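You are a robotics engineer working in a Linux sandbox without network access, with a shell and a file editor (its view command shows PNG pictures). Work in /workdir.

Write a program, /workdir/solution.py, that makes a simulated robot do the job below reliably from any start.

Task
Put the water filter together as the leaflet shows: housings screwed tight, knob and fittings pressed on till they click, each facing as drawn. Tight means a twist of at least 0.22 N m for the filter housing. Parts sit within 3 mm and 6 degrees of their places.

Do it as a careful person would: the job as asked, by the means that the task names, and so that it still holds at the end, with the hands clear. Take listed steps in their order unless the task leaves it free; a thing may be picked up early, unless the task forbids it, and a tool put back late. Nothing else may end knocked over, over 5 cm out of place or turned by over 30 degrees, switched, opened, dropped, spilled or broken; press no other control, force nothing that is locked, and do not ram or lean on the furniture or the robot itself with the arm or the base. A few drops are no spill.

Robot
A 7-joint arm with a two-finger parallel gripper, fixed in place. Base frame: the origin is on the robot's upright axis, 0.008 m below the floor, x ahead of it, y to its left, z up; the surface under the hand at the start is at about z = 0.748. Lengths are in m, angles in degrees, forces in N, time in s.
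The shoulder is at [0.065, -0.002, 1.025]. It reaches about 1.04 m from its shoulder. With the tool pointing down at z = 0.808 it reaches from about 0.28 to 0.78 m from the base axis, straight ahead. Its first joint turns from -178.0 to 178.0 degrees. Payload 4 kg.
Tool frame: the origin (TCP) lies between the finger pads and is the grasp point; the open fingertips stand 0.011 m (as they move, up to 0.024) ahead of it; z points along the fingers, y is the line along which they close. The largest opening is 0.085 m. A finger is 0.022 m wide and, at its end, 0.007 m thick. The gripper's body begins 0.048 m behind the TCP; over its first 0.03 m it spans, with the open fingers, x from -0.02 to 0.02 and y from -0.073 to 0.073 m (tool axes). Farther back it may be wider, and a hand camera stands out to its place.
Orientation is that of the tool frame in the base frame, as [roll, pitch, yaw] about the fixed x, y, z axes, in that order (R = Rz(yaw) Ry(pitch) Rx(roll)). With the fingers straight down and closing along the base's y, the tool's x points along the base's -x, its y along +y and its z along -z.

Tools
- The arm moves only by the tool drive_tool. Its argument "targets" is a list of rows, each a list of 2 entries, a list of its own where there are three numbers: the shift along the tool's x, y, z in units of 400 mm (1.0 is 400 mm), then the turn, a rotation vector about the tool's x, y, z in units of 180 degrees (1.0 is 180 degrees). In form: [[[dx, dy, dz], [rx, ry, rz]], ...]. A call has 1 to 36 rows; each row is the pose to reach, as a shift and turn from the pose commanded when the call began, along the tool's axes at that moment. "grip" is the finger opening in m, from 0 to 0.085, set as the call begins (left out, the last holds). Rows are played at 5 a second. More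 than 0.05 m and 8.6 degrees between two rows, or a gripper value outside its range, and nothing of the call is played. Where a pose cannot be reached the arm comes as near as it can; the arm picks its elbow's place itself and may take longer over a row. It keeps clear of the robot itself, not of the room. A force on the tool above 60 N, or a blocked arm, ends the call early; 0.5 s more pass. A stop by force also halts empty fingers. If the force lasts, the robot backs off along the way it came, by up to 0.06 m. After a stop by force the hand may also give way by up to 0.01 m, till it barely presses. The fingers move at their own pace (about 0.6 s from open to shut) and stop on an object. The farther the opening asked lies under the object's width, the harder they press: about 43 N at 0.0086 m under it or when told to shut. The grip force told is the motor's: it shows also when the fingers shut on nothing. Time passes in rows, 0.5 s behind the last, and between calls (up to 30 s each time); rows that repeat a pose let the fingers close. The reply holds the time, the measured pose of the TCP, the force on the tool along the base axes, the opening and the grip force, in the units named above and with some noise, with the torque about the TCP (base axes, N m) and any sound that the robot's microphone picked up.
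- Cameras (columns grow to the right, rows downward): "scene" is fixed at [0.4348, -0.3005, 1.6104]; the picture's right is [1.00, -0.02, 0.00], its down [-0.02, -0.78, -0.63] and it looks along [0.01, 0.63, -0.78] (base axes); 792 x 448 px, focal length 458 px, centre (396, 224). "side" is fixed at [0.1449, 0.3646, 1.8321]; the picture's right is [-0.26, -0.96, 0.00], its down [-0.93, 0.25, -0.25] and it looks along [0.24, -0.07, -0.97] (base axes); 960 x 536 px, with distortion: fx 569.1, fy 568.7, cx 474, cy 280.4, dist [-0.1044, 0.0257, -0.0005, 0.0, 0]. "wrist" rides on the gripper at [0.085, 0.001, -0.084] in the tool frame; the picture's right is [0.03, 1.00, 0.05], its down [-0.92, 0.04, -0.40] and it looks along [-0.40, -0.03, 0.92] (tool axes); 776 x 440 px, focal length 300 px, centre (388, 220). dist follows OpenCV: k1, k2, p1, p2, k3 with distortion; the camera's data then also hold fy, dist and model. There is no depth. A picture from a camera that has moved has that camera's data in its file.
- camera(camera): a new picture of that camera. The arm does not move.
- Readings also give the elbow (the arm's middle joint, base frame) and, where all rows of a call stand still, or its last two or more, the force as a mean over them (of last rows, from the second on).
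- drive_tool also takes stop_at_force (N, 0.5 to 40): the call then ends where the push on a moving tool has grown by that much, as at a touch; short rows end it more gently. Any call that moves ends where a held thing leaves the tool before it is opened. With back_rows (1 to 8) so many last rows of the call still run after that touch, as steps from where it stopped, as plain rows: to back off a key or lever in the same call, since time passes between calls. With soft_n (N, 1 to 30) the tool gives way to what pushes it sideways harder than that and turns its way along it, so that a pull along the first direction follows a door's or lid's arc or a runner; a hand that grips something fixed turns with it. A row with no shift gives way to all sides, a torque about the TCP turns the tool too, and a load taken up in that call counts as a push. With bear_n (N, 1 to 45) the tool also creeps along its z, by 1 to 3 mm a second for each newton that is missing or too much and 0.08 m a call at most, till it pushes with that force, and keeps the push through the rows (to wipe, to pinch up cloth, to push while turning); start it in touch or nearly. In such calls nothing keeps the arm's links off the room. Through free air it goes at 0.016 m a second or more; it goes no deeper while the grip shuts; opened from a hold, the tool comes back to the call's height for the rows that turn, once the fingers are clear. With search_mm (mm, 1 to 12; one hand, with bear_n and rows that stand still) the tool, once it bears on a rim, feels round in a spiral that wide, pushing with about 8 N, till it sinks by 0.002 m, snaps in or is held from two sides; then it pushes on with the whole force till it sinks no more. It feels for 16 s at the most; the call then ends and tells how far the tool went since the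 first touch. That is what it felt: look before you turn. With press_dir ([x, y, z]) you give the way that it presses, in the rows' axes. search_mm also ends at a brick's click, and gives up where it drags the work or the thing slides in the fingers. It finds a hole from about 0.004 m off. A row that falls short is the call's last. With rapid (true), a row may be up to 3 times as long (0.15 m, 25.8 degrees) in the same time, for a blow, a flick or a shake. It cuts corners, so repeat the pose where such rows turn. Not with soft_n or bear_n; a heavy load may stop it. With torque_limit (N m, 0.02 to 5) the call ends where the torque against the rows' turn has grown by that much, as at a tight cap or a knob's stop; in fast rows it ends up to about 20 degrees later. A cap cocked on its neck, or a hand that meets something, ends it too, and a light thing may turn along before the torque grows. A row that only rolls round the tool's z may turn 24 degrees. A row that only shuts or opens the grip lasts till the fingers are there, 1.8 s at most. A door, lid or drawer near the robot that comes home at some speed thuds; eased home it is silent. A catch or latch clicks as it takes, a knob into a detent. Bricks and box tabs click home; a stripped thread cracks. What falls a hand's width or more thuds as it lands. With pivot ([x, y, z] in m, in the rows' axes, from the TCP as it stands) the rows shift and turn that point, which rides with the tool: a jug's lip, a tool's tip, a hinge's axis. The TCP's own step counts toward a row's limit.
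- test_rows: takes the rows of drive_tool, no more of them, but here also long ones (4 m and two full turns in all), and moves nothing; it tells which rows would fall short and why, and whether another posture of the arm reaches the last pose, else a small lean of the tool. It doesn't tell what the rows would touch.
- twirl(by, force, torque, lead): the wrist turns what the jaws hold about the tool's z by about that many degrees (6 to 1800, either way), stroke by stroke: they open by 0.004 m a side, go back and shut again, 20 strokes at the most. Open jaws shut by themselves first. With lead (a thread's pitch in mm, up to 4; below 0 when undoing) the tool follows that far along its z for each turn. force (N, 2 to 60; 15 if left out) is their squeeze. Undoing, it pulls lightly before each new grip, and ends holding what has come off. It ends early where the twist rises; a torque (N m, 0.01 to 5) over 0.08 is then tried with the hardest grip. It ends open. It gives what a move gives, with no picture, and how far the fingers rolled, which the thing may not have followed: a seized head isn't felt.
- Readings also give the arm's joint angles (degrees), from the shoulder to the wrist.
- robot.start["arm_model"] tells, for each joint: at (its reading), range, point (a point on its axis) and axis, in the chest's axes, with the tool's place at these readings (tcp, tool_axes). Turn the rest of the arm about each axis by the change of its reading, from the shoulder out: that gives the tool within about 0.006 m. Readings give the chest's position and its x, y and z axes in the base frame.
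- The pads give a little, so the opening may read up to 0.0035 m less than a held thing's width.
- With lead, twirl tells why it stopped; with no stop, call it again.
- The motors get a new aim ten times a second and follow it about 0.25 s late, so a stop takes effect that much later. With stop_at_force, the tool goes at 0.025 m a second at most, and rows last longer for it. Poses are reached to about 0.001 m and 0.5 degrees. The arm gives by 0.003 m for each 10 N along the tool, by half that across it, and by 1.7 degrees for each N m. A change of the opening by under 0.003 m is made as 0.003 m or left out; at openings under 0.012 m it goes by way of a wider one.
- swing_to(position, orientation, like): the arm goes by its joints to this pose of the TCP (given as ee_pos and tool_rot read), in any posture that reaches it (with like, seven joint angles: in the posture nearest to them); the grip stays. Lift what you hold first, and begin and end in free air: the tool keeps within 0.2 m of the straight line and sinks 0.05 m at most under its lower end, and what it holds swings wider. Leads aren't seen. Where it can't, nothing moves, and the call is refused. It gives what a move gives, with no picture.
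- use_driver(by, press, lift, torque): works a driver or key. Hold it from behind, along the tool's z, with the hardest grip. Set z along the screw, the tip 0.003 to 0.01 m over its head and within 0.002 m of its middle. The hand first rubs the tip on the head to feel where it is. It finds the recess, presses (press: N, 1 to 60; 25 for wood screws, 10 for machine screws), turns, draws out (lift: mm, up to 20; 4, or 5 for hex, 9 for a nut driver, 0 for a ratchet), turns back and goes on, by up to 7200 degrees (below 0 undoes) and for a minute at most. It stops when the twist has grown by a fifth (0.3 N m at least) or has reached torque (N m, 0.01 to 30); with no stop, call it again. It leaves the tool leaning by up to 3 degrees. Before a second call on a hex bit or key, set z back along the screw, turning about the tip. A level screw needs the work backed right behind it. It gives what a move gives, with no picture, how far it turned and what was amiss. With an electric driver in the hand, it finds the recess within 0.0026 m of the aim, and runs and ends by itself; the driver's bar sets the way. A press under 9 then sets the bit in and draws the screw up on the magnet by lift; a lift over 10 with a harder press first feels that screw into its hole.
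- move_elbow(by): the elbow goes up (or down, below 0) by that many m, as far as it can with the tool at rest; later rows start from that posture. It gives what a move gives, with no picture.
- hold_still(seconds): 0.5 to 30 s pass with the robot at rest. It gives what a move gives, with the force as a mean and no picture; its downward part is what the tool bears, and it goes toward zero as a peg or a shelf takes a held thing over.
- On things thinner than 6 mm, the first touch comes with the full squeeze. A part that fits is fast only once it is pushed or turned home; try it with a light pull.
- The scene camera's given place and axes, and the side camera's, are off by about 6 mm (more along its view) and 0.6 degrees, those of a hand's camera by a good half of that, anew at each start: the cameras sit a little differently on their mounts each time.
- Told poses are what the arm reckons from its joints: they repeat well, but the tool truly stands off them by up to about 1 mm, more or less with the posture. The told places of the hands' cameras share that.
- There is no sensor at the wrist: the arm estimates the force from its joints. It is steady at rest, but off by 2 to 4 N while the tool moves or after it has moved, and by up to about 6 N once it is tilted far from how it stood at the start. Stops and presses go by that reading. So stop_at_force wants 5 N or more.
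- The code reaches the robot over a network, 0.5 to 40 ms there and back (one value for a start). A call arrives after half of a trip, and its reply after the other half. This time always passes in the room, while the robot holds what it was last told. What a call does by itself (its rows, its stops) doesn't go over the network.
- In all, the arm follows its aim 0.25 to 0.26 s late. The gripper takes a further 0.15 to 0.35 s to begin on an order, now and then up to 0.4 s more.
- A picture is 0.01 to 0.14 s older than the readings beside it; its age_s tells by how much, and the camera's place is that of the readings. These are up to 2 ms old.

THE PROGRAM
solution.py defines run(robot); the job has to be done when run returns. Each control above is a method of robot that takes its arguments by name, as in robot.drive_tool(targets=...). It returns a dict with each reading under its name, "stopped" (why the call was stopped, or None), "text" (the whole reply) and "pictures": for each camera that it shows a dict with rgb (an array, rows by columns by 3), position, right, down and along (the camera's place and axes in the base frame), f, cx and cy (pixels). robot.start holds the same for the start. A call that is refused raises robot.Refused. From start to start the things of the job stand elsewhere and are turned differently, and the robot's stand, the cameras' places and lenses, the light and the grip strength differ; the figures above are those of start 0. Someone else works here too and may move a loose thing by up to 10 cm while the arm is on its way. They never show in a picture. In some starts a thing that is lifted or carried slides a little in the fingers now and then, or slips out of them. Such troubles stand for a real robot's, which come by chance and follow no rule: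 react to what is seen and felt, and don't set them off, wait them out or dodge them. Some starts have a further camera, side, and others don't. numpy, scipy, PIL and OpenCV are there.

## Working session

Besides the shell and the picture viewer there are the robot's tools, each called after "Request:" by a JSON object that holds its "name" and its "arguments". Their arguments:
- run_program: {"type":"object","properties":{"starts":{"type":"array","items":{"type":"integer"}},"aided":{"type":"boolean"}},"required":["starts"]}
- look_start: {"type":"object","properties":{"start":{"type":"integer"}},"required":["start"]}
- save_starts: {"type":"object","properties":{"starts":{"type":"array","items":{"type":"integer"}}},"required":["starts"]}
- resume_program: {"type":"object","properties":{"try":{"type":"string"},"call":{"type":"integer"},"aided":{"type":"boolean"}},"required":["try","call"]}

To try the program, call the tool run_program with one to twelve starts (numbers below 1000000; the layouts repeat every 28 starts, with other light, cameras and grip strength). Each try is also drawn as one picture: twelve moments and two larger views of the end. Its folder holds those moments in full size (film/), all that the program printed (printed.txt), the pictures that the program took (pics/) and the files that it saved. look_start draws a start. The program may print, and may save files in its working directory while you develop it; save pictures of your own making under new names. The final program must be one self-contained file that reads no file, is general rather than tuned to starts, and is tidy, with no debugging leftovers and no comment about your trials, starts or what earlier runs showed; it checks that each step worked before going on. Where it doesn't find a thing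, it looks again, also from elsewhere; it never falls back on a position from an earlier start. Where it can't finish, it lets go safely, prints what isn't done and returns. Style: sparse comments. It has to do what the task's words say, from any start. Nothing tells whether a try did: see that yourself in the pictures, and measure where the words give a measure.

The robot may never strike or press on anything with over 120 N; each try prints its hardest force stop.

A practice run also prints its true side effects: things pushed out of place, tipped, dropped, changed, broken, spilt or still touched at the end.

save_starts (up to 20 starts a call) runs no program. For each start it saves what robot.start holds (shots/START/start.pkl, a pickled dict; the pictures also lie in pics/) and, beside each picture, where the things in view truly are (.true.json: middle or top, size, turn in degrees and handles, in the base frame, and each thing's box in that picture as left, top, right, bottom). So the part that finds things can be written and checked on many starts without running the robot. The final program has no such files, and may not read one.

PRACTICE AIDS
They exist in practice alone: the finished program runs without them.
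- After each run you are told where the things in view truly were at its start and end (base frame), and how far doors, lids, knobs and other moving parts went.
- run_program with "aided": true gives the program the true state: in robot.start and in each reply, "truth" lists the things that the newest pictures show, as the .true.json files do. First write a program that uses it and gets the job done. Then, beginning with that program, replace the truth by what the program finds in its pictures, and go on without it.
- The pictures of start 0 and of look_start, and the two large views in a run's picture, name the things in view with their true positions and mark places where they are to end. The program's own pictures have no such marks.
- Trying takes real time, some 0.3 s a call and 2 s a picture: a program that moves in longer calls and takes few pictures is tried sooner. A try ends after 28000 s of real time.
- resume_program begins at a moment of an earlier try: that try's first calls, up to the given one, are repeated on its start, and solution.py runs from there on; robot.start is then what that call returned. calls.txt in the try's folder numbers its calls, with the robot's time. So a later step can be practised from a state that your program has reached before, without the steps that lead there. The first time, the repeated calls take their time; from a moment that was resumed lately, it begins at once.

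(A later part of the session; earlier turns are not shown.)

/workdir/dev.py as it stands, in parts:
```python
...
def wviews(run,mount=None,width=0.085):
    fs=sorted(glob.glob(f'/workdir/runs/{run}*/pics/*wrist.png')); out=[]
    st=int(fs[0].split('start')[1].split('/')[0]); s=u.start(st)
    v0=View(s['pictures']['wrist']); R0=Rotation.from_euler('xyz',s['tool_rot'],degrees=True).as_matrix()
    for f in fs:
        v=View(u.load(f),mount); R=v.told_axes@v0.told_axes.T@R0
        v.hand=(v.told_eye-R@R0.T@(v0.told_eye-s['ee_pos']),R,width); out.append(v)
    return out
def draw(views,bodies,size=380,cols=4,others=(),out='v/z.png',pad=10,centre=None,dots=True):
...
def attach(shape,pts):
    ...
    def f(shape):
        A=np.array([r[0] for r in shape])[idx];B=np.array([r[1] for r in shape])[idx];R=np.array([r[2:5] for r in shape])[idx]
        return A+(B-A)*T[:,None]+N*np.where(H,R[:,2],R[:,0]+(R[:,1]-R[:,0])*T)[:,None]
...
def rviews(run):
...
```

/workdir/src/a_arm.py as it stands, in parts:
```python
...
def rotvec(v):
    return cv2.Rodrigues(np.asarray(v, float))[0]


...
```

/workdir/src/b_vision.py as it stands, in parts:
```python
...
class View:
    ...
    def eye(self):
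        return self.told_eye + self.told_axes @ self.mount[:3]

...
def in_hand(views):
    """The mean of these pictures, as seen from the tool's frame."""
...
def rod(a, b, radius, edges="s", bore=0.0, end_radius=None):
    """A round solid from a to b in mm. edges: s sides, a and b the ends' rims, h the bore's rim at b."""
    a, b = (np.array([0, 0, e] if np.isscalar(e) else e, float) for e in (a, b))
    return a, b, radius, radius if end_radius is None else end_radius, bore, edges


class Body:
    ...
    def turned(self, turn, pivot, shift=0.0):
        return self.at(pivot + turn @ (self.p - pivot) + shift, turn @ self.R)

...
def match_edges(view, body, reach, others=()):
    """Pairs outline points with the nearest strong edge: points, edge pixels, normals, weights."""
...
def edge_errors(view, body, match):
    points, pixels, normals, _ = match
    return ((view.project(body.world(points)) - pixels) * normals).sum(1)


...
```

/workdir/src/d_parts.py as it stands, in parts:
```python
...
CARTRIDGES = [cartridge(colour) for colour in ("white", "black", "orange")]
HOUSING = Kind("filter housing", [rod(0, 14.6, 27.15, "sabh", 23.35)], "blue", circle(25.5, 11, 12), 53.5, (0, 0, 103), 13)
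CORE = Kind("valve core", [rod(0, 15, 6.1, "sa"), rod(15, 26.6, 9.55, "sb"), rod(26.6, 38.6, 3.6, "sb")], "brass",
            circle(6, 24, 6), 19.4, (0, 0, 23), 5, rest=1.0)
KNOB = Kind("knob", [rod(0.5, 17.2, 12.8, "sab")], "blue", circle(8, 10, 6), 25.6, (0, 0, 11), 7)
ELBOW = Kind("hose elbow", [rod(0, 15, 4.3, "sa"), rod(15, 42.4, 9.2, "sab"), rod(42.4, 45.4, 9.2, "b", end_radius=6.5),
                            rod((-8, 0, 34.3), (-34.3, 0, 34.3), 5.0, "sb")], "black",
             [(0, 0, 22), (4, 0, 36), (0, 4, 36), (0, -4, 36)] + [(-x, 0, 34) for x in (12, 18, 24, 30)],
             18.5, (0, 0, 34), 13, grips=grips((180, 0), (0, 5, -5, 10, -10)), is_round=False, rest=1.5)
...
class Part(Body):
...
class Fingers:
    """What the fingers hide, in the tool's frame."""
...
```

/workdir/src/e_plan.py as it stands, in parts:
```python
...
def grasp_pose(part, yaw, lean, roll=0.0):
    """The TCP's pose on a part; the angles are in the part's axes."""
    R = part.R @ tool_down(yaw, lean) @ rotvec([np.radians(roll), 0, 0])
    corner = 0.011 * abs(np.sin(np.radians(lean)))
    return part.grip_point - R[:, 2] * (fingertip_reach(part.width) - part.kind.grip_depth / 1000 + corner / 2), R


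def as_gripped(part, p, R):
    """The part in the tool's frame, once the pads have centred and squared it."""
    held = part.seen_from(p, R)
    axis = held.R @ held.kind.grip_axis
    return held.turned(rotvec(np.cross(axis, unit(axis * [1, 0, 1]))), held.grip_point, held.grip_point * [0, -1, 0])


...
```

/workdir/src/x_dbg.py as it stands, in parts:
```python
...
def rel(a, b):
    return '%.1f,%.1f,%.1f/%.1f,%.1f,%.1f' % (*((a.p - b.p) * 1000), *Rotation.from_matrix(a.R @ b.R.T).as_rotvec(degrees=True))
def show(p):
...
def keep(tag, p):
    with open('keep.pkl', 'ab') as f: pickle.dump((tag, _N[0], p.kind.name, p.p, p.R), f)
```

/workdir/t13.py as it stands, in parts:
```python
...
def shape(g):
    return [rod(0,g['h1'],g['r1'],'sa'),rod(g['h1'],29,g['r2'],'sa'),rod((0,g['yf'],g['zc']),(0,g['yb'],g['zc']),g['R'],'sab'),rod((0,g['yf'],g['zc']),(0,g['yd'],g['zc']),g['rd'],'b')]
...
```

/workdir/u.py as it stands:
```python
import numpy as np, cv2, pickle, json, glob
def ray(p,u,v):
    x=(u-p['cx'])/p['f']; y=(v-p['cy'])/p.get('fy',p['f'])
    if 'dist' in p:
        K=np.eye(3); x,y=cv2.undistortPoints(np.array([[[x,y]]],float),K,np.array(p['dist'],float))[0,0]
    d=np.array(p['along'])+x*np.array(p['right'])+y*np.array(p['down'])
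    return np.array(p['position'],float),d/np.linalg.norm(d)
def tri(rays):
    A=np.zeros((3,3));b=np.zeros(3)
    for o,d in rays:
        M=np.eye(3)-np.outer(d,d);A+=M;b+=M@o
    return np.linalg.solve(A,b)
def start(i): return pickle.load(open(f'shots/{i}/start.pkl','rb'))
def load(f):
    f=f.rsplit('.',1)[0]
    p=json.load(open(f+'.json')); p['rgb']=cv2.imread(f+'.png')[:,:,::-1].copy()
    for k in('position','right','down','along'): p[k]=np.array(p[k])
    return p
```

Request:
{"name": "run_program", "arguments": {"starts": [0,2,3,5], "aided": true}}

```text
start 0: the program ran to its end; ended at 170 s after 104 calls; force stops 0; side effects: none; picture: runs/015_start0/film.png
truly, at the start (base frame, m): filter base middle [0.444, 0.335, 0.771], turned -87.0 degrees; sealing ring middle [0.316, 0.759, 0.773], turned 57.0 degrees; core tube middle [0.231, 0.712, 0.82], turned 179.0 degrees; white sediment cartridge middle [0.129, 0.658, 0.815], turned 14.0 degrees; sealing ring middle [0.36, 0.685, 0.773], turned 15.0 degrees; core tube middle [0.257, 0.65, 0.82], turned 122.0 degrees; black carbon cartridge middle [0.182, 0.572, 0.815], turned -173.0 degrees; sealing ring middle [0.401, 0.614, 0.773], turned -158.0 degrees; core tube middle [0.303, 0.577, 0.82], turned 86.0 degrees; orange ceramic cartridge middle [0.216, 0.494, 0.815], turned -152.0 degrees; valve core middle [0.668, 0.12, 0.785], turned 35.0 degrees; filter housing middle [0.507, 0.107, 0.822], turned -25.0 degrees; filter housing middle [0.582, 0.071, 0.822], turned 66.0 degrees; filter housing middle [0.631, -0.019, 0.822], turned -23.0 degrees; hose elbow middle [0.692, 0.232, 0.788], turned -55.0 degrees; pressure gauge middle [0.61, 0.195, 0.797], turned -36.0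 degrees
truly, at the end (base frame, m): filter base middle [0.444, 0.335, 0.771], turned -87.0 degrees; sealing ring middle [0.316, 0.759, 0.773], turned 57.0 degrees; core tube middle [0.231, 0.712, 0.82], turned 179.0 degrees; white sediment cartridge middle [0.129, 0.658, 0.815], turned 14.0 degrees; sealing ring middle [0.358, 0.684, 0.773], turned 18.0 degrees; core tube middle [0.257, 0.65, 0.82], turned 122.0 degrees; black carbon cartridge middle [0.182, 0.572, 0.815], turned -173.0 degrees; sealing ring middle [0.467, 0.418, 0.779], turned 45.0 degrees; core tube middle [0.303, 0.577, 0.82], turned 86.0 degrees; orange ceramic cartridge middle [0.216, 0.494, 0.815], turned -152.0 degrees; valve core middle [0.668, 0.12, 0.785], turned 35.0 degrees; filter housing middle [0.507, 0.107, 0.822], turned -25.0 degrees; filter housing middle [0.582, 0.071, 0.822], turned 66.0 degrees; filter housing middle [0.631, -0.019, 0.822], turned -23.0 degrees; hose elbow middle [0.692, 0.232, 0.788], turned -55.0 degrees; pressure gauge middle [0.61, 0.195, 0.797], turned -36.0 degrees
sealing ring it didn't come up

start 2: the program ran to its end; ended at 1067 s after 499 calls; force stops 1, the hardest at 100 N; side effects: the hand isn't clear of wf housing2; picture: runs/015_start2/film.png
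truly, at the start (base frame, m): filter base middle [0.394, 0.419, 0.757], turned -31.0 degrees; sealing ring middle [0.181, 0.798, 0.759], turned 26.0 degrees; core tube middle [0.122, 0.698, 0.807], turned -152.0 degrees; white sediment cartridge middle [0.139, 0.568, 0.802], turned 63.0 degrees; sealing ring middle [0.253, 0.741, 0.759], turned 59.0 degrees; core tube middle [0.192, 0.631, 0.807], turned -128.0 degrees; black carbon cartridge middle [0.043, 0.651, 0.802], turned 178.0 degrees; sealing ring middle [0.317, 0.694, 0.759], turned -152.0 degrees; core tube middle [0.244, 0.576, 0.807], turned 74.0 degrees; orange ceramic cartridge middle [0.179, 0.516, 0.802], turned -39.0 degrees; valve core middle [0.655, 0.229, 0.771], turned 52.0 degrees; filter housing middle [0.506, 0.201, 0.809], turned -98.0 degrees; filter housing middle [0.601, 0.128, 0.809], turned 98.0 degrees; filter housing middle [0.657, 0.077, 0.809], turned 76.0 degrees; hose elbow middle [0.646, 0.346, 0.774], turned -38.0 degrees; pressure gauge middle [0.592, 0.279, 0.785], turned -141.0 degrees
truly, at the end (base frame, m): filter base middle [0.319, 0.37, 0.757], turned -35.0 degrees; sealing ring middle [0.403, 0.346, 0.765], turned 156.0 degrees; core tube middle [0.404, 0.346, 0.821], turned -26.0 degrees; white sediment cartridge middle [0.266, 0.441, 0.815], turned 168.0 degrees; sealing ring middle [0.334, 0.394, 0.765], turned 170.0 degrees; core tube middle [0.266, 0.442, 0.821], turned 52.0 degrees; black carbon cartridge middle [0.334, 0.393, 0.815], turned 77.0 degrees; sealing ring middle [0.265, 0.442, 0.765], turned -57.0 degrees; core tube middle [0.335, 0.393, 0.821], turned -43.0 degrees; orange ceramic cartridge middle [0.403, 0.345, 0.815], turned -113.0 degrees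; valve core middle [0.655, 0.229, 0.771], turned 52.0 degrees; filter housing middle [0.266, 0.441, 0.827], turned -114.0 degrees; filter housing middle [0.335, 0.394, 0.827], turned 113.0 degrees; filter housing middle [0.404, 0.346, 0.828], turned -94.0 degrees; hose elbow middle [0.646, 0.346, 0.774], turned -38.0 degrees; pressure gauge middle [0.592, 0.279, 0.785], turned -141.0 degrees
a housing doesn't come tight

start 3: the program ran to its end; ended at 210 s after 132 calls; force stops 0; side effects: wf seal0 was dropped, not set down; picture: runs/015_start3/film.png
truly, at the start (base frame, m): filter base middle [0.422, 0.435, 0.771], turned -27.0 degrees; sealing ring middle [0.256, 0.798, 0.773], turned 12.0 degrees; core tube middle [0.145, 0.727, 0.82], turned 126.0 degrees; white sediment cartridge middle [0.107, 0.641, 0.815], turned 156.0 degrees; sealing ring middle [0.303, 0.73, 0.773], turned -148.0 degrees; core tube middle [0.214, 0.646, 0.82], turned -49.0 degrees; black carbon cartridge middle [0.106, 0.694, 0.815], turned 45.0 degrees; sealing ring middle [0.342, 0.664, 0.773], turned 35.0 degrees; core tube middle [0.247, 0.585, 0.82], turned 109.0 degrees; orange ceramic cartridge middle [0.196, 0.554, 0.815], turned 4.0 degrees; valve core middle [0.631, 0.201, 0.783], turned 74.0 degrees; filter housing middle [0.522, 0.217, 0.822], turned 70.0 degrees; filter housing middle [0.565, 0.15, 0.822], turned -86.0 degrees; filter housing middle [0.602, 0.081, 0.822], turned -84.0 degrees; hose elbow middle [0.666, 0.323, 0.788], turned -51.0 degrees; pressure gauge middle [0.585, 0.281, 0.796], turned 92.0 degrees
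truly, at the end (base frame, m): filter base middle [0.422, 0.435, 0.771], turned -27.0 degrees; sealing ring middle [0.256, 0.787, 0.772], turned 6.0 degrees; core tube middle [0.145, 0.727, 0.82], turned 126.0 degrees; white sediment cartridge middle [0.107, 0.641, 0.815], turned 156.0 degrees; sealing ring middle [0.362, 0.497, 0.779], turned 19.0 degrees; core tube middle [0.214, 0.646, 0.82], turned -49.0 degrees; black carbon cartridge middle [0.106, 0.694, 0.815], turned 45.0 degrees; sealing ring middle [0.435, 0.46, 0.779], turned -171.0 degrees; core tube middle [0.247, 0.585, 0.82], turned 109.0 degrees; orange ceramic cartridge middle [0.196, 0.554, 0.815], turned 4.0 degrees; valve core middle [0.631, 0.201, 0.783], turned 74.0 degrees; filter housing middle [0.522, 0.217, 0.822], turned 70.0 degrees; filter housing middle [0.565, 0.15, 0.822], turned -86.0 degrees; filter housing middle [0.602, 0.081, 0.822], turned -84.0 degrees; hose elbow middle [0.666, 0.323, 0.788], turned -51.0 degrees; pressure gauge middle [0.585, 0.281, 0.796], turned 92.0 degrees
sealing ring it slipped from the fingers

start 5: the program ran to its end; ended at 190 s after 123 calls; force stops 0; side effects: wf seal0 was dropped, not set down; picture: runs/015_start5/film.png
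truly, at the start (base frame, m): filter base middle [0.307, 0.503, 0.759], turned -55.0 degrees; sealing ring middle [0.03, 0.829, 0.762], turned 73.0 degrees; core tube middle [-0.014, 0.716, 0.811], turned -92.0 degrees; white sediment cartridge middle [-0.019, 0.625, 0.805], turned 4.0 degrees; sealing ring middle [0.101, 0.79, 0.762], turned 57.0 degrees; core tube middle [0.067, 0.679, 0.811], turned 79.0 degrees; black carbon cartridge middle [0.098, 0.555, 0.805], turned -54.0 degrees; sealing ring middle [0.172, 0.745, 0.762], turned -128.0 degrees; core tube middle [0.098, 0.632, 0.811], turned 96.0 degrees; orange ceramic cartridge middle [-0.06, 0.659, 0.805], turned -115.0 degrees; valve core middle [0.602, 0.296, 0.772], turned 90.0 degrees; filter housing middle [0.447, 0.328, 0.813], turned 3.0 degrees; filter housing middle [0.508, 0.257, 0.813], turned 156.0 degrees; filter housing middle [0.559, 0.194, 0.813], turned -48.0 degrees; hose elbow middle [0.604, 0.441, 0.777], turned -47.0 degrees; pressure gauge middle [0.532, 0.353, 0.786], turned 3.0 degrees
truly, at the end (base frame, m): filter base middle [0.307, 0.503, 0.759], turned -55.0 degrees; sealing ring middle [0.045, 0.829, 0.76], turned 48.0 degrees; core tube middle [-0.014, 0.716, 0.811], turned -92.0 degrees; white sediment cartridge middle [-0.019, 0.625, 0.805], turned 4.0 degrees; sealing ring middle [0.33, 0.519, 0.768], turned 75.0 degrees; core tube middle [0.067, 0.679, 0.811], turned 79.0 degrees; black carbon cartridge middle [0.098, 0.555, 0.805], turned -54.0 degrees; sealing ring middle [0.282, 0.59, 0.768], turned -112.0 degrees; core tube middle [0.098, 0.632, 0.811], turned 96.0 degrees; orange ceramic cartridge middle [-0.06, 0.659, 0.805], turned -115.0 degrees; valve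 core middle [0.602, 0.296, 0.772], turned 90.0 degrees; filter housing middle [0.447, 0.328, 0.813], turned 3.0 degrees; filter housing middle [0.508, 0.257, 0.813], turned 156.0 degrees; filter housing middle [0.559, 0.194, 0.813], turned -48.0 degrees; hose elbow middle [0.604, 0.441, 0.777], turned -47.0 degrees; pressure gauge middle [0.532, 0.353, 0.786], turned 3.0 degrees
sealing ring it slipped from the fingers
```

```bash
cd /workdir; for s in 0 3 5; do echo == $s; sed -n '/^sealing ring [0-9]/,$p' runs/015_start$s/log.txt | grep -v -E "^   (base|check|truth)" | cut -c1-130 | tail -n 17; done; echo == 2;  sed -n '/^filter housing [0-9]/,$p' runs/015_start2/log.txt | grep -v -E "^   (look|grip|  held|plan)" | cut -c1-190 | awk '/^    twist/{printf "%s ",$2;next}{print}'
```

```text
== 0
     held -0.4,-1.1,0.5/-0.2,0.4,0.0 0.79 -2.2,-0.3,3.6/-3.6,0.1,-0.0 0.73
     held 0.1,-0.1,-0.1/-0.5,0.4,0.0 0.81 0.0,-0.1,0.0/-0.5,0.3,0.0 0.8
   down [0. 0.] 42.8 e 0.6 -0.0 2.0 F 1.6 -1.6 2.5 w 5.9 41.5
   ring 19 0.3,0.0,3.4/-0.0,-7.0,-0.0
   ring push 0.2 e -0.3 -0.3 0.2 F 2.3 0.4 -0.5 w 48.1 0.1
   ring 20 0.0,-0.3,3.4/-7.0,0.0,-0.0
   ring push -0.2 e 0.4 0.2 -0.2 F 0.8 0.0 0.3 w 48.1 0.1
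   ring 21 -0.3,0.0,3.4/0.0,7.0,-0.0
   ring push 0.0 e -0.5 0.1 0.0 F -0.3 0.7 0.0 w 48.1 0.0
   ring 22 0.0,0.0,0.0/0.0,0.0,0.0
sealing ring 133.8 call 82
   plan 4.54 (0, 0, 0, 0) (361,684,771.2 y120 t0.5)
   look 24 -0.1,0.2,0.2/-0.3,-0.4,-0.0 0.99
   look 25 -0.2,0.2,-0.6/-0.1,0.8,0.0 0.93
   grip e -1.8 -0.5 0.2 F 1.2 0.6 -0.3 w 5.9 41.8
it didn't come up e 0.0 0.0 0.0 F 0.7 -0.2 -2.5 w 0.0 30.4 stopped in row 4: the held thing left the tool
  MISHAP it didn't come up
== 3
     held 0.1,-0.4,-0.3/-1.3,-0.0,0.0 0.57 -1.4,-0.1,1.7/-2.1,-1.7,0.0 0.68
   down [0. 0.] 42.1 e 0.1 -0.0 1.5 F -1.8 -0.1 4.8 w 6.0 41.7
   ring 25 -0.1,0.3,3.4/6.1,3.5,0.0
   ring push 0.7 e 0.5 -1.0 0.7 F -0.6 0.1 2.9 w 48.0 0.1
   ring 26 -0.3,0.0,3.4/0.0,7.0,-0.0
   ring push 0.4 e -0.2 -0.3 0.4 F -0.9 0.7 4.6 w 48.0 0.3
   ring 27 0.3,-0.1,3.4/-3.5,-6.1,0.0
   ring push 0.6 e 0.2 0.0 0.6 F -0.5 0.5 2.5 w 48.0 0.1
   ring 28 -0.1,0.3,3.4/6.1,3.5,0.0
   ring push 0.5 e 0.4 -0.6 0.5 F -0.6 0.3 4.6 w 47.5 0.0
sealing ring 179.3 call 111
   plan 4.72 (20, 0, -8, -16) (255,799,771.0 y119 t0.7)
   look 30 0.4,-0.4,0.2/0.1,-0.5,-0.0 0.99
   look 31 -0.2,-0.4,1.1/-0.1,-0.4,-0.0 0.97
   grip e 0.1 -0.0 -0.1 F -1.0 1.5 4.0 w 6.0 41.5
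it slipped from the fingers e -0.4 -0.3 -0.2 F -0.7 1.2 0.8 w 6.0 40.9
  MISHAP it slipped from the fingers
== 5
sealing ring 114.0 call 73
   plan 6.6 (340, 0, 0, -16) (101,790,758.4 y150 t0.4)
   look 23 0.1,-0.1,0.2/-0.1,-0.5,-0.0 0.99
   look 24 0.0,-0.2,1.5/-0.0,-0.1,-0.0 0.9
   grip e 0.3 -0.0 -0.1 F 0.8 1.2 3.1 w 6.8 47.9
     held -0.2,-0.3,-1.8/-5.5,0.3,-0.0 0.74 -1.9,0.4,1.0/-7.8,0.1,-0.0 0.83
     held 0.2,0.5,-1.9/-4.5,0.2,0.0 0.78 0.1,0.6,-1.8/-4.6,0.2,0.0 0.78
     held -0.1,-0.0,-0.1/-0.3,0.2,0.0 0.79 -0.1,0.0,0.0/-0.4,0.1,-0.0 0.8
   down [0. 0.] 43.0 e 0.0 0.0 0.0 F -0.3 0.3 2.4 w 6.4 48.0 stopped in row 2: touch
   ring 28 0.0,0.0,0.0/0.0,0.0,0.0
sealing ring 150.8 call 99
   plan 8.93 (20, 0, -24, -16) (30,830,758.7 y150 t0.8)
   look 30 -0.1,0.1,0.3/-0.0,-0.3,-0.0 0.99
   look 31 -0.0,-1.0,0.6/-0.2,0.4,0.0 0.99
   grip e 0.4 0.7 1.4 F 0.9 2.4 1.8 w 4.4 45.2
it slipped from the fingers e -0.2 -0.7 -0.5 F 0.8 2.4 -0.6 w 4.4 44.6
  MISHAP it slipped from the fingers
== 2
filter housing 443.0 call 299
   base 73 [-0.1 -0.1] -0.1 0.91 [-56.5 116.3]
   base 74 [-0.3  0.1] 0.0 0.91 [-52.8 110.6]
   down [0. 0.] 45.9 e 0.0 0.0 0.0 F -0.8 0.4 -0.2 w 53.6 46.7 stopped in row 2: touch
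   base 75 [-0.  -0.1] 0.0 0.89 [-52.7 110.3]
   base 76 [-0.  -0.1] 0.0 0.9 [-52.5 110. ]
   down [0.7 0. ] 45.4 e 0.0 0.0 0.0 F -3.4 1.5 0.4 w 53.6 46.1 stopped in row 2: touch
   down [0.4 0.6] 45.1 e 0.0 0.0 0.0 F -1.6 1.0 -0.1 w 53.6 46.3 stopped in row 2: touch
   down [-0.3  0.6] 44.1 e 0.0 0.0 0.0 F -1.2 1.5 0.1 w 53.6 46.2 stopped in row 2: touch
   down [-0.7  0. ] 43.8 e 0.0 0.0 0.0 F -3.2 1.2 -0.3 w 53.6 45.9 stopped in row 2: touch
   twirl 45.3 e 0.0 0.0 0.0 F -3.2 0.0 0.2 w 66.4 0.1 fingers rolled: 352.0 strokes: 4 stopped: the twist at the wrist rose to the torque asked for
0.09 0.18 0.19 0.01 0.03 0.06 0.04 0.19 0.01 0.02    twirl 40.8 e 0.0 0.0 0.0 F -1.9 1.2 1.0 w 67.2 0.1 fingers rolled: 670.0 strokes: 5
   twirl 39.7 e 0.0 0.0 0.0 F -3.2 0.2 0.3 w 66.4 0.0 fingers rolled: 194.0 strokes: 4 stopped: the twist at the wrist rose to the torque asked for
0.00 0.01 -0.07 0.06 0.04 0.09 -0.07 -0.13 0.04 0.10    twirl 39.7 e 0.0 0.0 0.0 F -2.6 -0.2 1.0 w 68.0 0.2 fingers rolled: 11.0 strokes: 2 stopped: the twist at the wrist rose to the torque asked for
0.31 0.33 0.58    check 77 -0.9,0.4,1.3/0.3,0.0,-0.0 0.6
   truth [-82.3  29.4] yaw -78.7 tilt 0 [ 32.1 149.2]
filter housing 665.6 call 371
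   base 80 [-0.  -0.1] 0.0 0.95 [  18.  -126.3]
   base 81 [0.1 0.6] -0.0 0.88 [  16.8 -124.7]
   down [0. 0.] 39.4 e 0.0 0.0 0.0 F -2.9 -0.8 -0.3 w 53.6 46.7 stopped in row 2: touch
   twirl 34.2 e 0.0 0.0 0.0 F -2.8 -0.5 0.7 w 67.6 0.1 fingers rolled: 720.0 strokes: 5
   twirl 34.1 e 0.0 0.0 0.0 F -1.5 -0.3 0.4 w 67.2 0.1 fingers rolled: 98.0 strokes: 4 stopped: the twist at the wrist rose to the torque asked for
-0.11 -0.12 -0.28 -0.26 -0.22 -0.04 -0.10 -0.06 -0.04 -0.04    twirl 34.4 e 0.0 0.0 0.0 F -1.9 0.9 0.0 w 68.0 0.0 fingers rolled: 113.0 strokes: 3 stopped: the twist at the wrist rose to the torque asked for
0.73    check 82 -0.1,0.6,-2.9/-0.1,0.2,-0.0 0.56
   truth [ 0.3 29.6] yaw 148.3 tilt 0 [ 32.1 149.2]
filter housing 830.6 call 413
   base 85 [0.7 0.8] -0.1 0.93 [  15.3 -119. ]
   base 86 [ 0.  -0.4] -0.0 0.94 [  14.5 -117.7]
   down [0. 0.] 40.0 e 0.0 0.0 0.0 F -1.5 0.2 -0.3 w 53.2 45.5 stopped in row 2: touch
   twirl 35.2 e 0.0 0.0 0.0 F -2.4 0.3 -0.1 w 66.4 0.0 fingers rolled: 720.0 strokes: 5
   twirl 35.3 e 0.0 0.0 0.0 F -1.9 1.1 -0.2 w 66.4 0.1 fingers rolled: 13.0 strokes: 2 stopped: the twist at the wrist rose to the torque asked for
0.06 0.06 0.00 0.02 0.00 -0.02 -0.07 -0.04 -0.05 0.03    twirl 3.7 e 0.0 0.0 0.0 F -1.4 1.5 1.2 w 66.8 0.3 stops so far: 1, the hardest at 100 N stopped: the force on the tool passed its limit at 100 N (the readings are from after the stop) fin
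   twirl 9.8 e 0.0 0.0 0.0 F 0.9 -2.2 -0.3 w 85.6 0.1 stops so far: 1, the hardest at 100 N fingers rolled: 2.0 strokes: 2 stopped: the twist at the wrist rose to the torque asked for
0.39 0.22 0.30 0.25 0.26 0.29 0.26 0.21 0.14 0.19    twirl 16.8 e 0.0 0.0 0.0 F -3.3 0.2 0.8 w 67.2 0.1 stops so far: 1, the hardest at 100 N fingers rolled: 1.0 strokes: 2 stopped: the twist at the wrist rose to the torque asked for
-0.11 -0.06 -0.21 -0.22 -0.23 -0.30 -0.16 -0.17 -0.04 -0.07    twirl 18.2 e 0.0 0.0 0.0 F -2.8 0.0 -0.9 w 65.2 0.1 stops so far: 1, the hardest at 100 N fingers rolled: 3.0 strokes: 2 stopped: the twist at the wrist rose to the torque asked for
-0.04 0.05 0.02 -0.01 -0.02 0.12 -0.03 -0.04 -0.07 -0.03    twirl 19.7 e 0.0 0.0 0.0 F -3.1 -1.0 0.1 w 0.0 35.4 stops so far: 1, the hardest at 100 N fingers rolled: 0.0 strokes: 0 stopped: the jaws are shut, and hold nothing
   twirl 19.7 e 0.0 0.0 0.0 F -3.0 -1.1 0.1 w 0.0 35.7 stops so far: 1, the hardest at 100 N fingers rolled: 0.0 strokes: 0 stopped: the jaws are shut, and hold nothing
   twirl 19.7 e 0.0 0.0 0.0 F -3.1 -1.1 0.1 w 0.0 35.6 stops so far: 1, the hardest at 100 N fingers rolled: 0.0 strokes: 0 stopped: the jaws are shut, and hold nothing
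   twirl 19.7 e 0.0 0.0 0.0 F -3.1 -1.0 0.1 w 0.0 35.6 stops so far: 1, the hardest at 100 N fingers rolled: 0.0 strokes: 0 stopped: the jaws are shut, and hold nothing
   twirl 19.7 e 0.0 0.0 0.0 F -3.0 -1.0 0.1 w 0.0 35.6 stops so far: 1, the hardest at 100 N fingers rolled: 0.0 strokes: 0 stopped: the jaws are shut, and hold nothing
   twirl 19.7 e 0.0 0.0 0.0 F -3.1 -1.1 0.1 w 0.0 35.2 stops so far: 1, the hardest at 100 N fingers rolled: 0.0 strokes: 0 stopped: the jaws are shut, and hold nothing
```

```bash
cd /workdir; grep "passed its limit" runs/015_start2/log.txt | cut -c100-400; grep -n twirl runs/015_start2/calls.txt | tr '\n' ';'; ls runs/015_start2/film; python - <<'E'
import cv2,glob,numpy as np
fs=sorted(glob.glob('runs/015_start2/film/*'))
ims=[cv2.resize(cv2.imread(f),(520,320)) for f in fs[-5:-2]]
cv2.imwrite('v/z.png',np.hstack(ims))
E
```

```text
 the force on the tool passed its limit at 100 N (the readings are from after the stop) fingers rolled: 0.0 strokes: 0
329:329 507.9 s twirl;344:344 588.6 s twirl;345:345 625.6 s twirl;360:360 654.2 s twirl;388:388 752.2 s twirl;389:389 777.5 s twirl;404:404 820.6 s twirl;432:432 920.0 s twirl;433:433 932.5 s twirl;448:448 960.7 s twirl;449:449 978.1 s twirl;464:464 1007.6 s twirl;479:479 1036.6 s twirl;494:494 1057.2 s twirl;495:495 1059.2 s twirl;496:496 1061.2 s twirl;497:497 1063.2 s twirl;498:498 1065.2 s twirl;499:499 1067.2 s twirl;00_0s.png
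01_24s.png
02_76s.png
03_105s.png
04_133s.png
05_197s.png
06_249s.png
07_343s.png
08_431s.png
09_626s.png
10_978s.png
11_1067s.png
```

View /workdir/v/z.png

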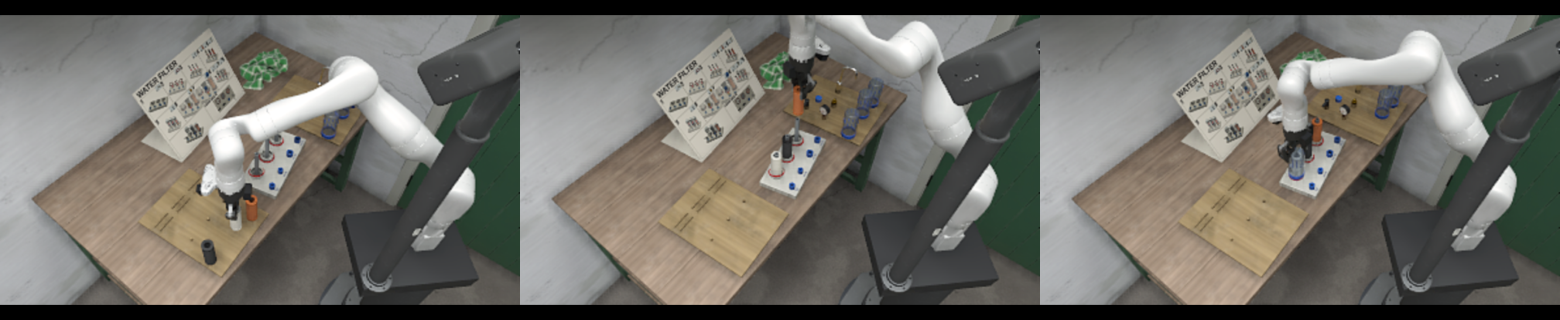

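```bash
cd /workdir && cat > solution.py <<'E'
def run(robot):
    def show(r): print(r['ee_pos'], r['tool_rot'], r['joint angles'], r['grip_width'])
    show(robot.hold_still(seconds=0.5))
    r=robot.twirl(by=720, force=20, torque=0.07, lead=2.8); show(r); print(r['stopped'])
E
```

```text
(no output)
```

Request:
{"name": "resume_program", "arguments": {"try": "015_start2", "call": 447}}

```text
start 2: the program ran to its end; ended at 969 s after 2 calls; force stops 0; side effects: the hand isn't clear of wf housing1; picture: runs/016_start2/film.png
truly, at the start (base frame, m): filter base middle [0.394, 0.419, 0.757], turned -31.0 degrees; sealing ring middle [0.181, 0.798, 0.759], turned 26.0 degrees; core tube middle [0.122, 0.698, 0.807], turned -152.0 degrees; white sediment cartridge middle [0.139, 0.568, 0.802], turned 63.0 degrees; sealing ring middle [0.253, 0.741, 0.759], turned 59.0 degrees; core tube middle [0.192, 0.631, 0.807], turned -128.0 degrees; black carbon cartridge middle [0.043, 0.651, 0.802], turned 178.0 degrees; sealing ring middle [0.317, 0.694, 0.759], turned -152.0 degrees; core tube middle [0.244, 0.576, 0.807], turned 74.0 degrees; orange ceramic cartridge middle [0.179, 0.516, 0.802], turned -39.0 degrees; valve core middle [0.655, 0.229, 0.771], turned 52.0 degrees; filter housing middle [0.506, 0.201, 0.809], turned -98.0 degrees; filter housing middle [0.601, 0.128, 0.809], turned 98.0 degrees; filter housing middle [0.657, 0.077, 0.809], turned 76.0 degrees; hose elbow middle [0.646, 0.346, 0.774], turned -38.0 degrees; pressure gauge middle [0.592, 0.279, 0.785], turned -141.0 degrees
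truly, at the end (base frame, m): filter base middle [0.418, 0.428, 0.757], turned -23.0 degrees; sealing ring middle [0.506, 0.423, 0.765], turned 168.0 degrees; core tube middle [0.506, 0.423, 0.821], turned -11.0 degrees; white sediment cartridge middle [0.352, 0.486, 0.815], turned -178.0 degrees; sealing ring middle [0.428, 0.455, 0.765], turned -178.0 degrees; core tube middle [0.351, 0.487, 0.821], turned 56.0 degrees; black carbon cartridge middle [0.43, 0.455, 0.815], turned 86.0 degrees; sealing ring middle [0.35, 0.487, 0.765], turned -45.0 degrees; core tube middle [0.429, 0.455, 0.821], turned -25.0 degrees; orange ceramic cartridge middle [0.507, 0.423, 0.815], turned -101.0 degrees; valve core middle [0.655, 0.229, 0.771], turned 52.0 degrees; filter housing middle [0.351, 0.487, 0.827], turned -102.0 degrees; filter housing middle [0.429, 0.455, 0.827], turned 125.0 degrees; filter housing middle [0.506, 0.423, 0.829], turned -20.0 degrees; hose elbow middle [0.646, 0.346, 0.774], turned -38.0 degrees; pressure gauge middle [0.592, 0.279, 0.785], turned -141.0 degrees
[0.4797, 0.3983, 0.881] [-179.8, 0.3, -175.3] [74.7, 81.5, 110.1, 72.7, -87.4, 111.3, -175.3] 0.0672
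[0.4651, 0.4042, 0.8628] [-179.8, 2.5, 5.8] [76.3, 69.0, 85.0, 73.1, -68.6, 94.0, 2.0] 0.0
the grip shut on nothing
```

```bash
cd /workdir && cat >> dev.py <<'E'
def rel(a, b):
    return '%.1f,%.1f,%.1f/%.1f,%.1f,%.1f' % (*((a.p - b.p) * 1000), *Rotation.from_matrix(a.R @ b.R.T).as_rotvec(degrees=True))
def kept(run):
    out=[]
    with open(glob.glob(f'/workdir/runs/{run}')[0]+'/keep.pkl','rb') as f:
        while 1:
            try: out.append(pickle.load(f))
            except EOFError: return out
def shape_fit(shape,g,free,items,reaches=(4,3,2,1.5),spread=(1e-3,3e-4,2e-4,.005,.015,.005)):
    """items: (view, part, others); every item has its own small pose error"""
    names=list(free); sig=np.array([free[n] for n in names]); g0=dict(g); n=len(names); x=np.zeros(n+6*len(items))
    def setup(y):
        for k,s,d in zip(names,sig,y): g[k]=g0[k]+s*d
        out=[]
        for (v,p,o),d in zip(items,y[n:].reshape(-1,6)*spread):
            b=p.turned(rotvec(d[3:]),p.grip_point,d[:3]); b.shape=shape(g); out.append(b)
        return out
    for reach in reaches:
        B=setup(x); M=[match_edges(v,b,reach,o) for (v,p,o),b in zip(items,B)]; w=np.concatenate([m[3] for m in M]); F=[attach(b.shape,m[0]) for b,m in zip(B,M)]
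        def err(y): return [edge_errors(it[0],b,(f(b.shape),)+m[1:]) for it,b,m,f in zip(items,setup(y),M,F)]
        def res(y):
            e=np.concatenate(err(y))/(.25*reach); return np.r_[np.sign(e)*np.sqrt(np.log1p(e**2))*w*.6,y]
        x=least_squares(res,x,method='lm',xtol=1e-4,ftol=1e-4).x
    print({k:round(float(g[k]),2) for k in names},[float(((abs(e)<.8)&(m[3]>.2)).mean().round(2)) for e,m in zip(err(x),M)])
    print((x[n:].reshape(-1,6)*spread*[1e3,1e3,1e3,57,57,57])[:,[0,2,4]].round(1).tolist())
    return setup(x)
E
cat > t15.py <<'E'
from dev import *
RUN={r:rviews(r) for r in ('012_start1','015_start2','007_start0')}
def item(run,k,kind,yaw=0,lean=0,dz=0):
    V,B,m=RUN[run]; v=V[k]; part=Part(kind,[0,0,0],np.eye(3),B.scale); h=as_gripped(part,*grasp_pose(part,yaw,lean)); h.p[2]+=dz/1000
    iv=in_hand([v]); iv.tag=k; return iv,h,[Fingers(v.hand[2])]
vs=[];bs=[]
def go(shape,g,free,items,show=(0,),**k):
    B=shape_fit(shape,g,free,items,**k)
    for i in show: vs.append(items[i][0]); bs.append([B[i]])
go(lambda g:[rod(0,g['h'],g['r'],'sabh',g['b'])],dict(h=14.6,r=27.15,b=23.35),dict(h=1,r=.3,b=.5),[item('012_start1',k,HOUSING) for k in (67,68,72,77)]+[item('015_start2',k,HOUSING) for k in (73,74,80,81)],(4,5))
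go(lambda g:[rod(0,102.5,g['r'],'sa'),rod(95,g['h'],g['rt'],'bh',g['b'])],dict(h=103,r=17.35,rt=17.35,b=7.8),dict(h=.3,r=.3,rt=.5,b=1),[item('012_start1',k,CARTRIDGES[0]) for k in (48,49,54,55,60,61)],(1,4))
go(lambda g:[rod(g['f'],15,g['r0'],'sa'),rod(g['a'],g['h'],g['r1'],'sab'),rod(26,g['t'],g['r2'],'sb')],dict(f=.5,a=15,h=26.6,t=38.6,r0=6.1,r1=9.55,r2=3.6),dict(f=1,a=1,h=1,t=1,r0=.3,r1=.3,r2=.3),[item('012_start1',k,CORE) for k in (83,84,85)]+[item('007_start0',31,CORE)],(3,))
go(lambda g:[rod(g['f'],g['h'],g['r'],'sab')],dict(f=.5,h=17.2,r=12.8),dict(f=1,h=1,r=.3),[item('012_start1',k,KNOB,0,-8) for k in (89,90,91)])
go(lambda g:ELBOW.shape,dict(f=0),dict(f=1),[item('012_start1',k,ELBOW,180,24) for k in (95,96)],(0,1))
for v in vs[-2:]: v.rgb=255*(v.rgb/255)**.6
draw(vs,bs,390)
E
python t15.py
```

```text
{'h': 17.32, 'r': 26.34, 'b': 23.01} [0.56, 0.57, 0.64, 0.57, 0.62, 0.64, 0.66, 0.53]
[[0.8, 0.2, 1.3], [1.3, 0.0, 0.8], [0.5, -0.1, 0.5], [-0.4, -0.1, 1.0], [-0.5, -0.0, 0.1], [-0.5, 0.0, 0.2], [-1.1, 0.0, 1.5], [-0.9, -0.0, 1.1]]
{'h': 102.51, 'r': 17.08, 'rt': 17.29, 'b': 9.93} [0.71, 0.79, 0.75, 0.73, 0.91, 0.88]
[[0.7, 0.1, 0.6], [0.4, 0.1, 0.6], [0.5, 0.1, -0.2], [0.9, 0.1, -0.2], [-0.1, -0.1, 0.5], [-0.2, -0.1, 0.5]]
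{'f': 1.44, 'a': 14.44, 'h': 26.28, 't': 37.93, 'r0': 6.56, 'r1': 9.3, 'r2': 3.73} [0.9, 0.79, 0.85, 0.83]
[[-0.1, 0.0, -0.0], [0.1, 0.1, 0.1], [0.0, 0.0, -0.1], [0.5, -0.1, 0.0]]
{'f': 0.77, 'h': 17.02, 'r': 12.55} [0.8, 0.77, 0.8]
[[-0.2, -0.0, 0.1], [-0.2, -0.0, 0.4], [-0.1, -0.0, 0.2]]
{'f': 0.0} [0.39, 0.42]
[[0.5, 0.0, -0.3], [0.2, -0.0, -0.5]]
```

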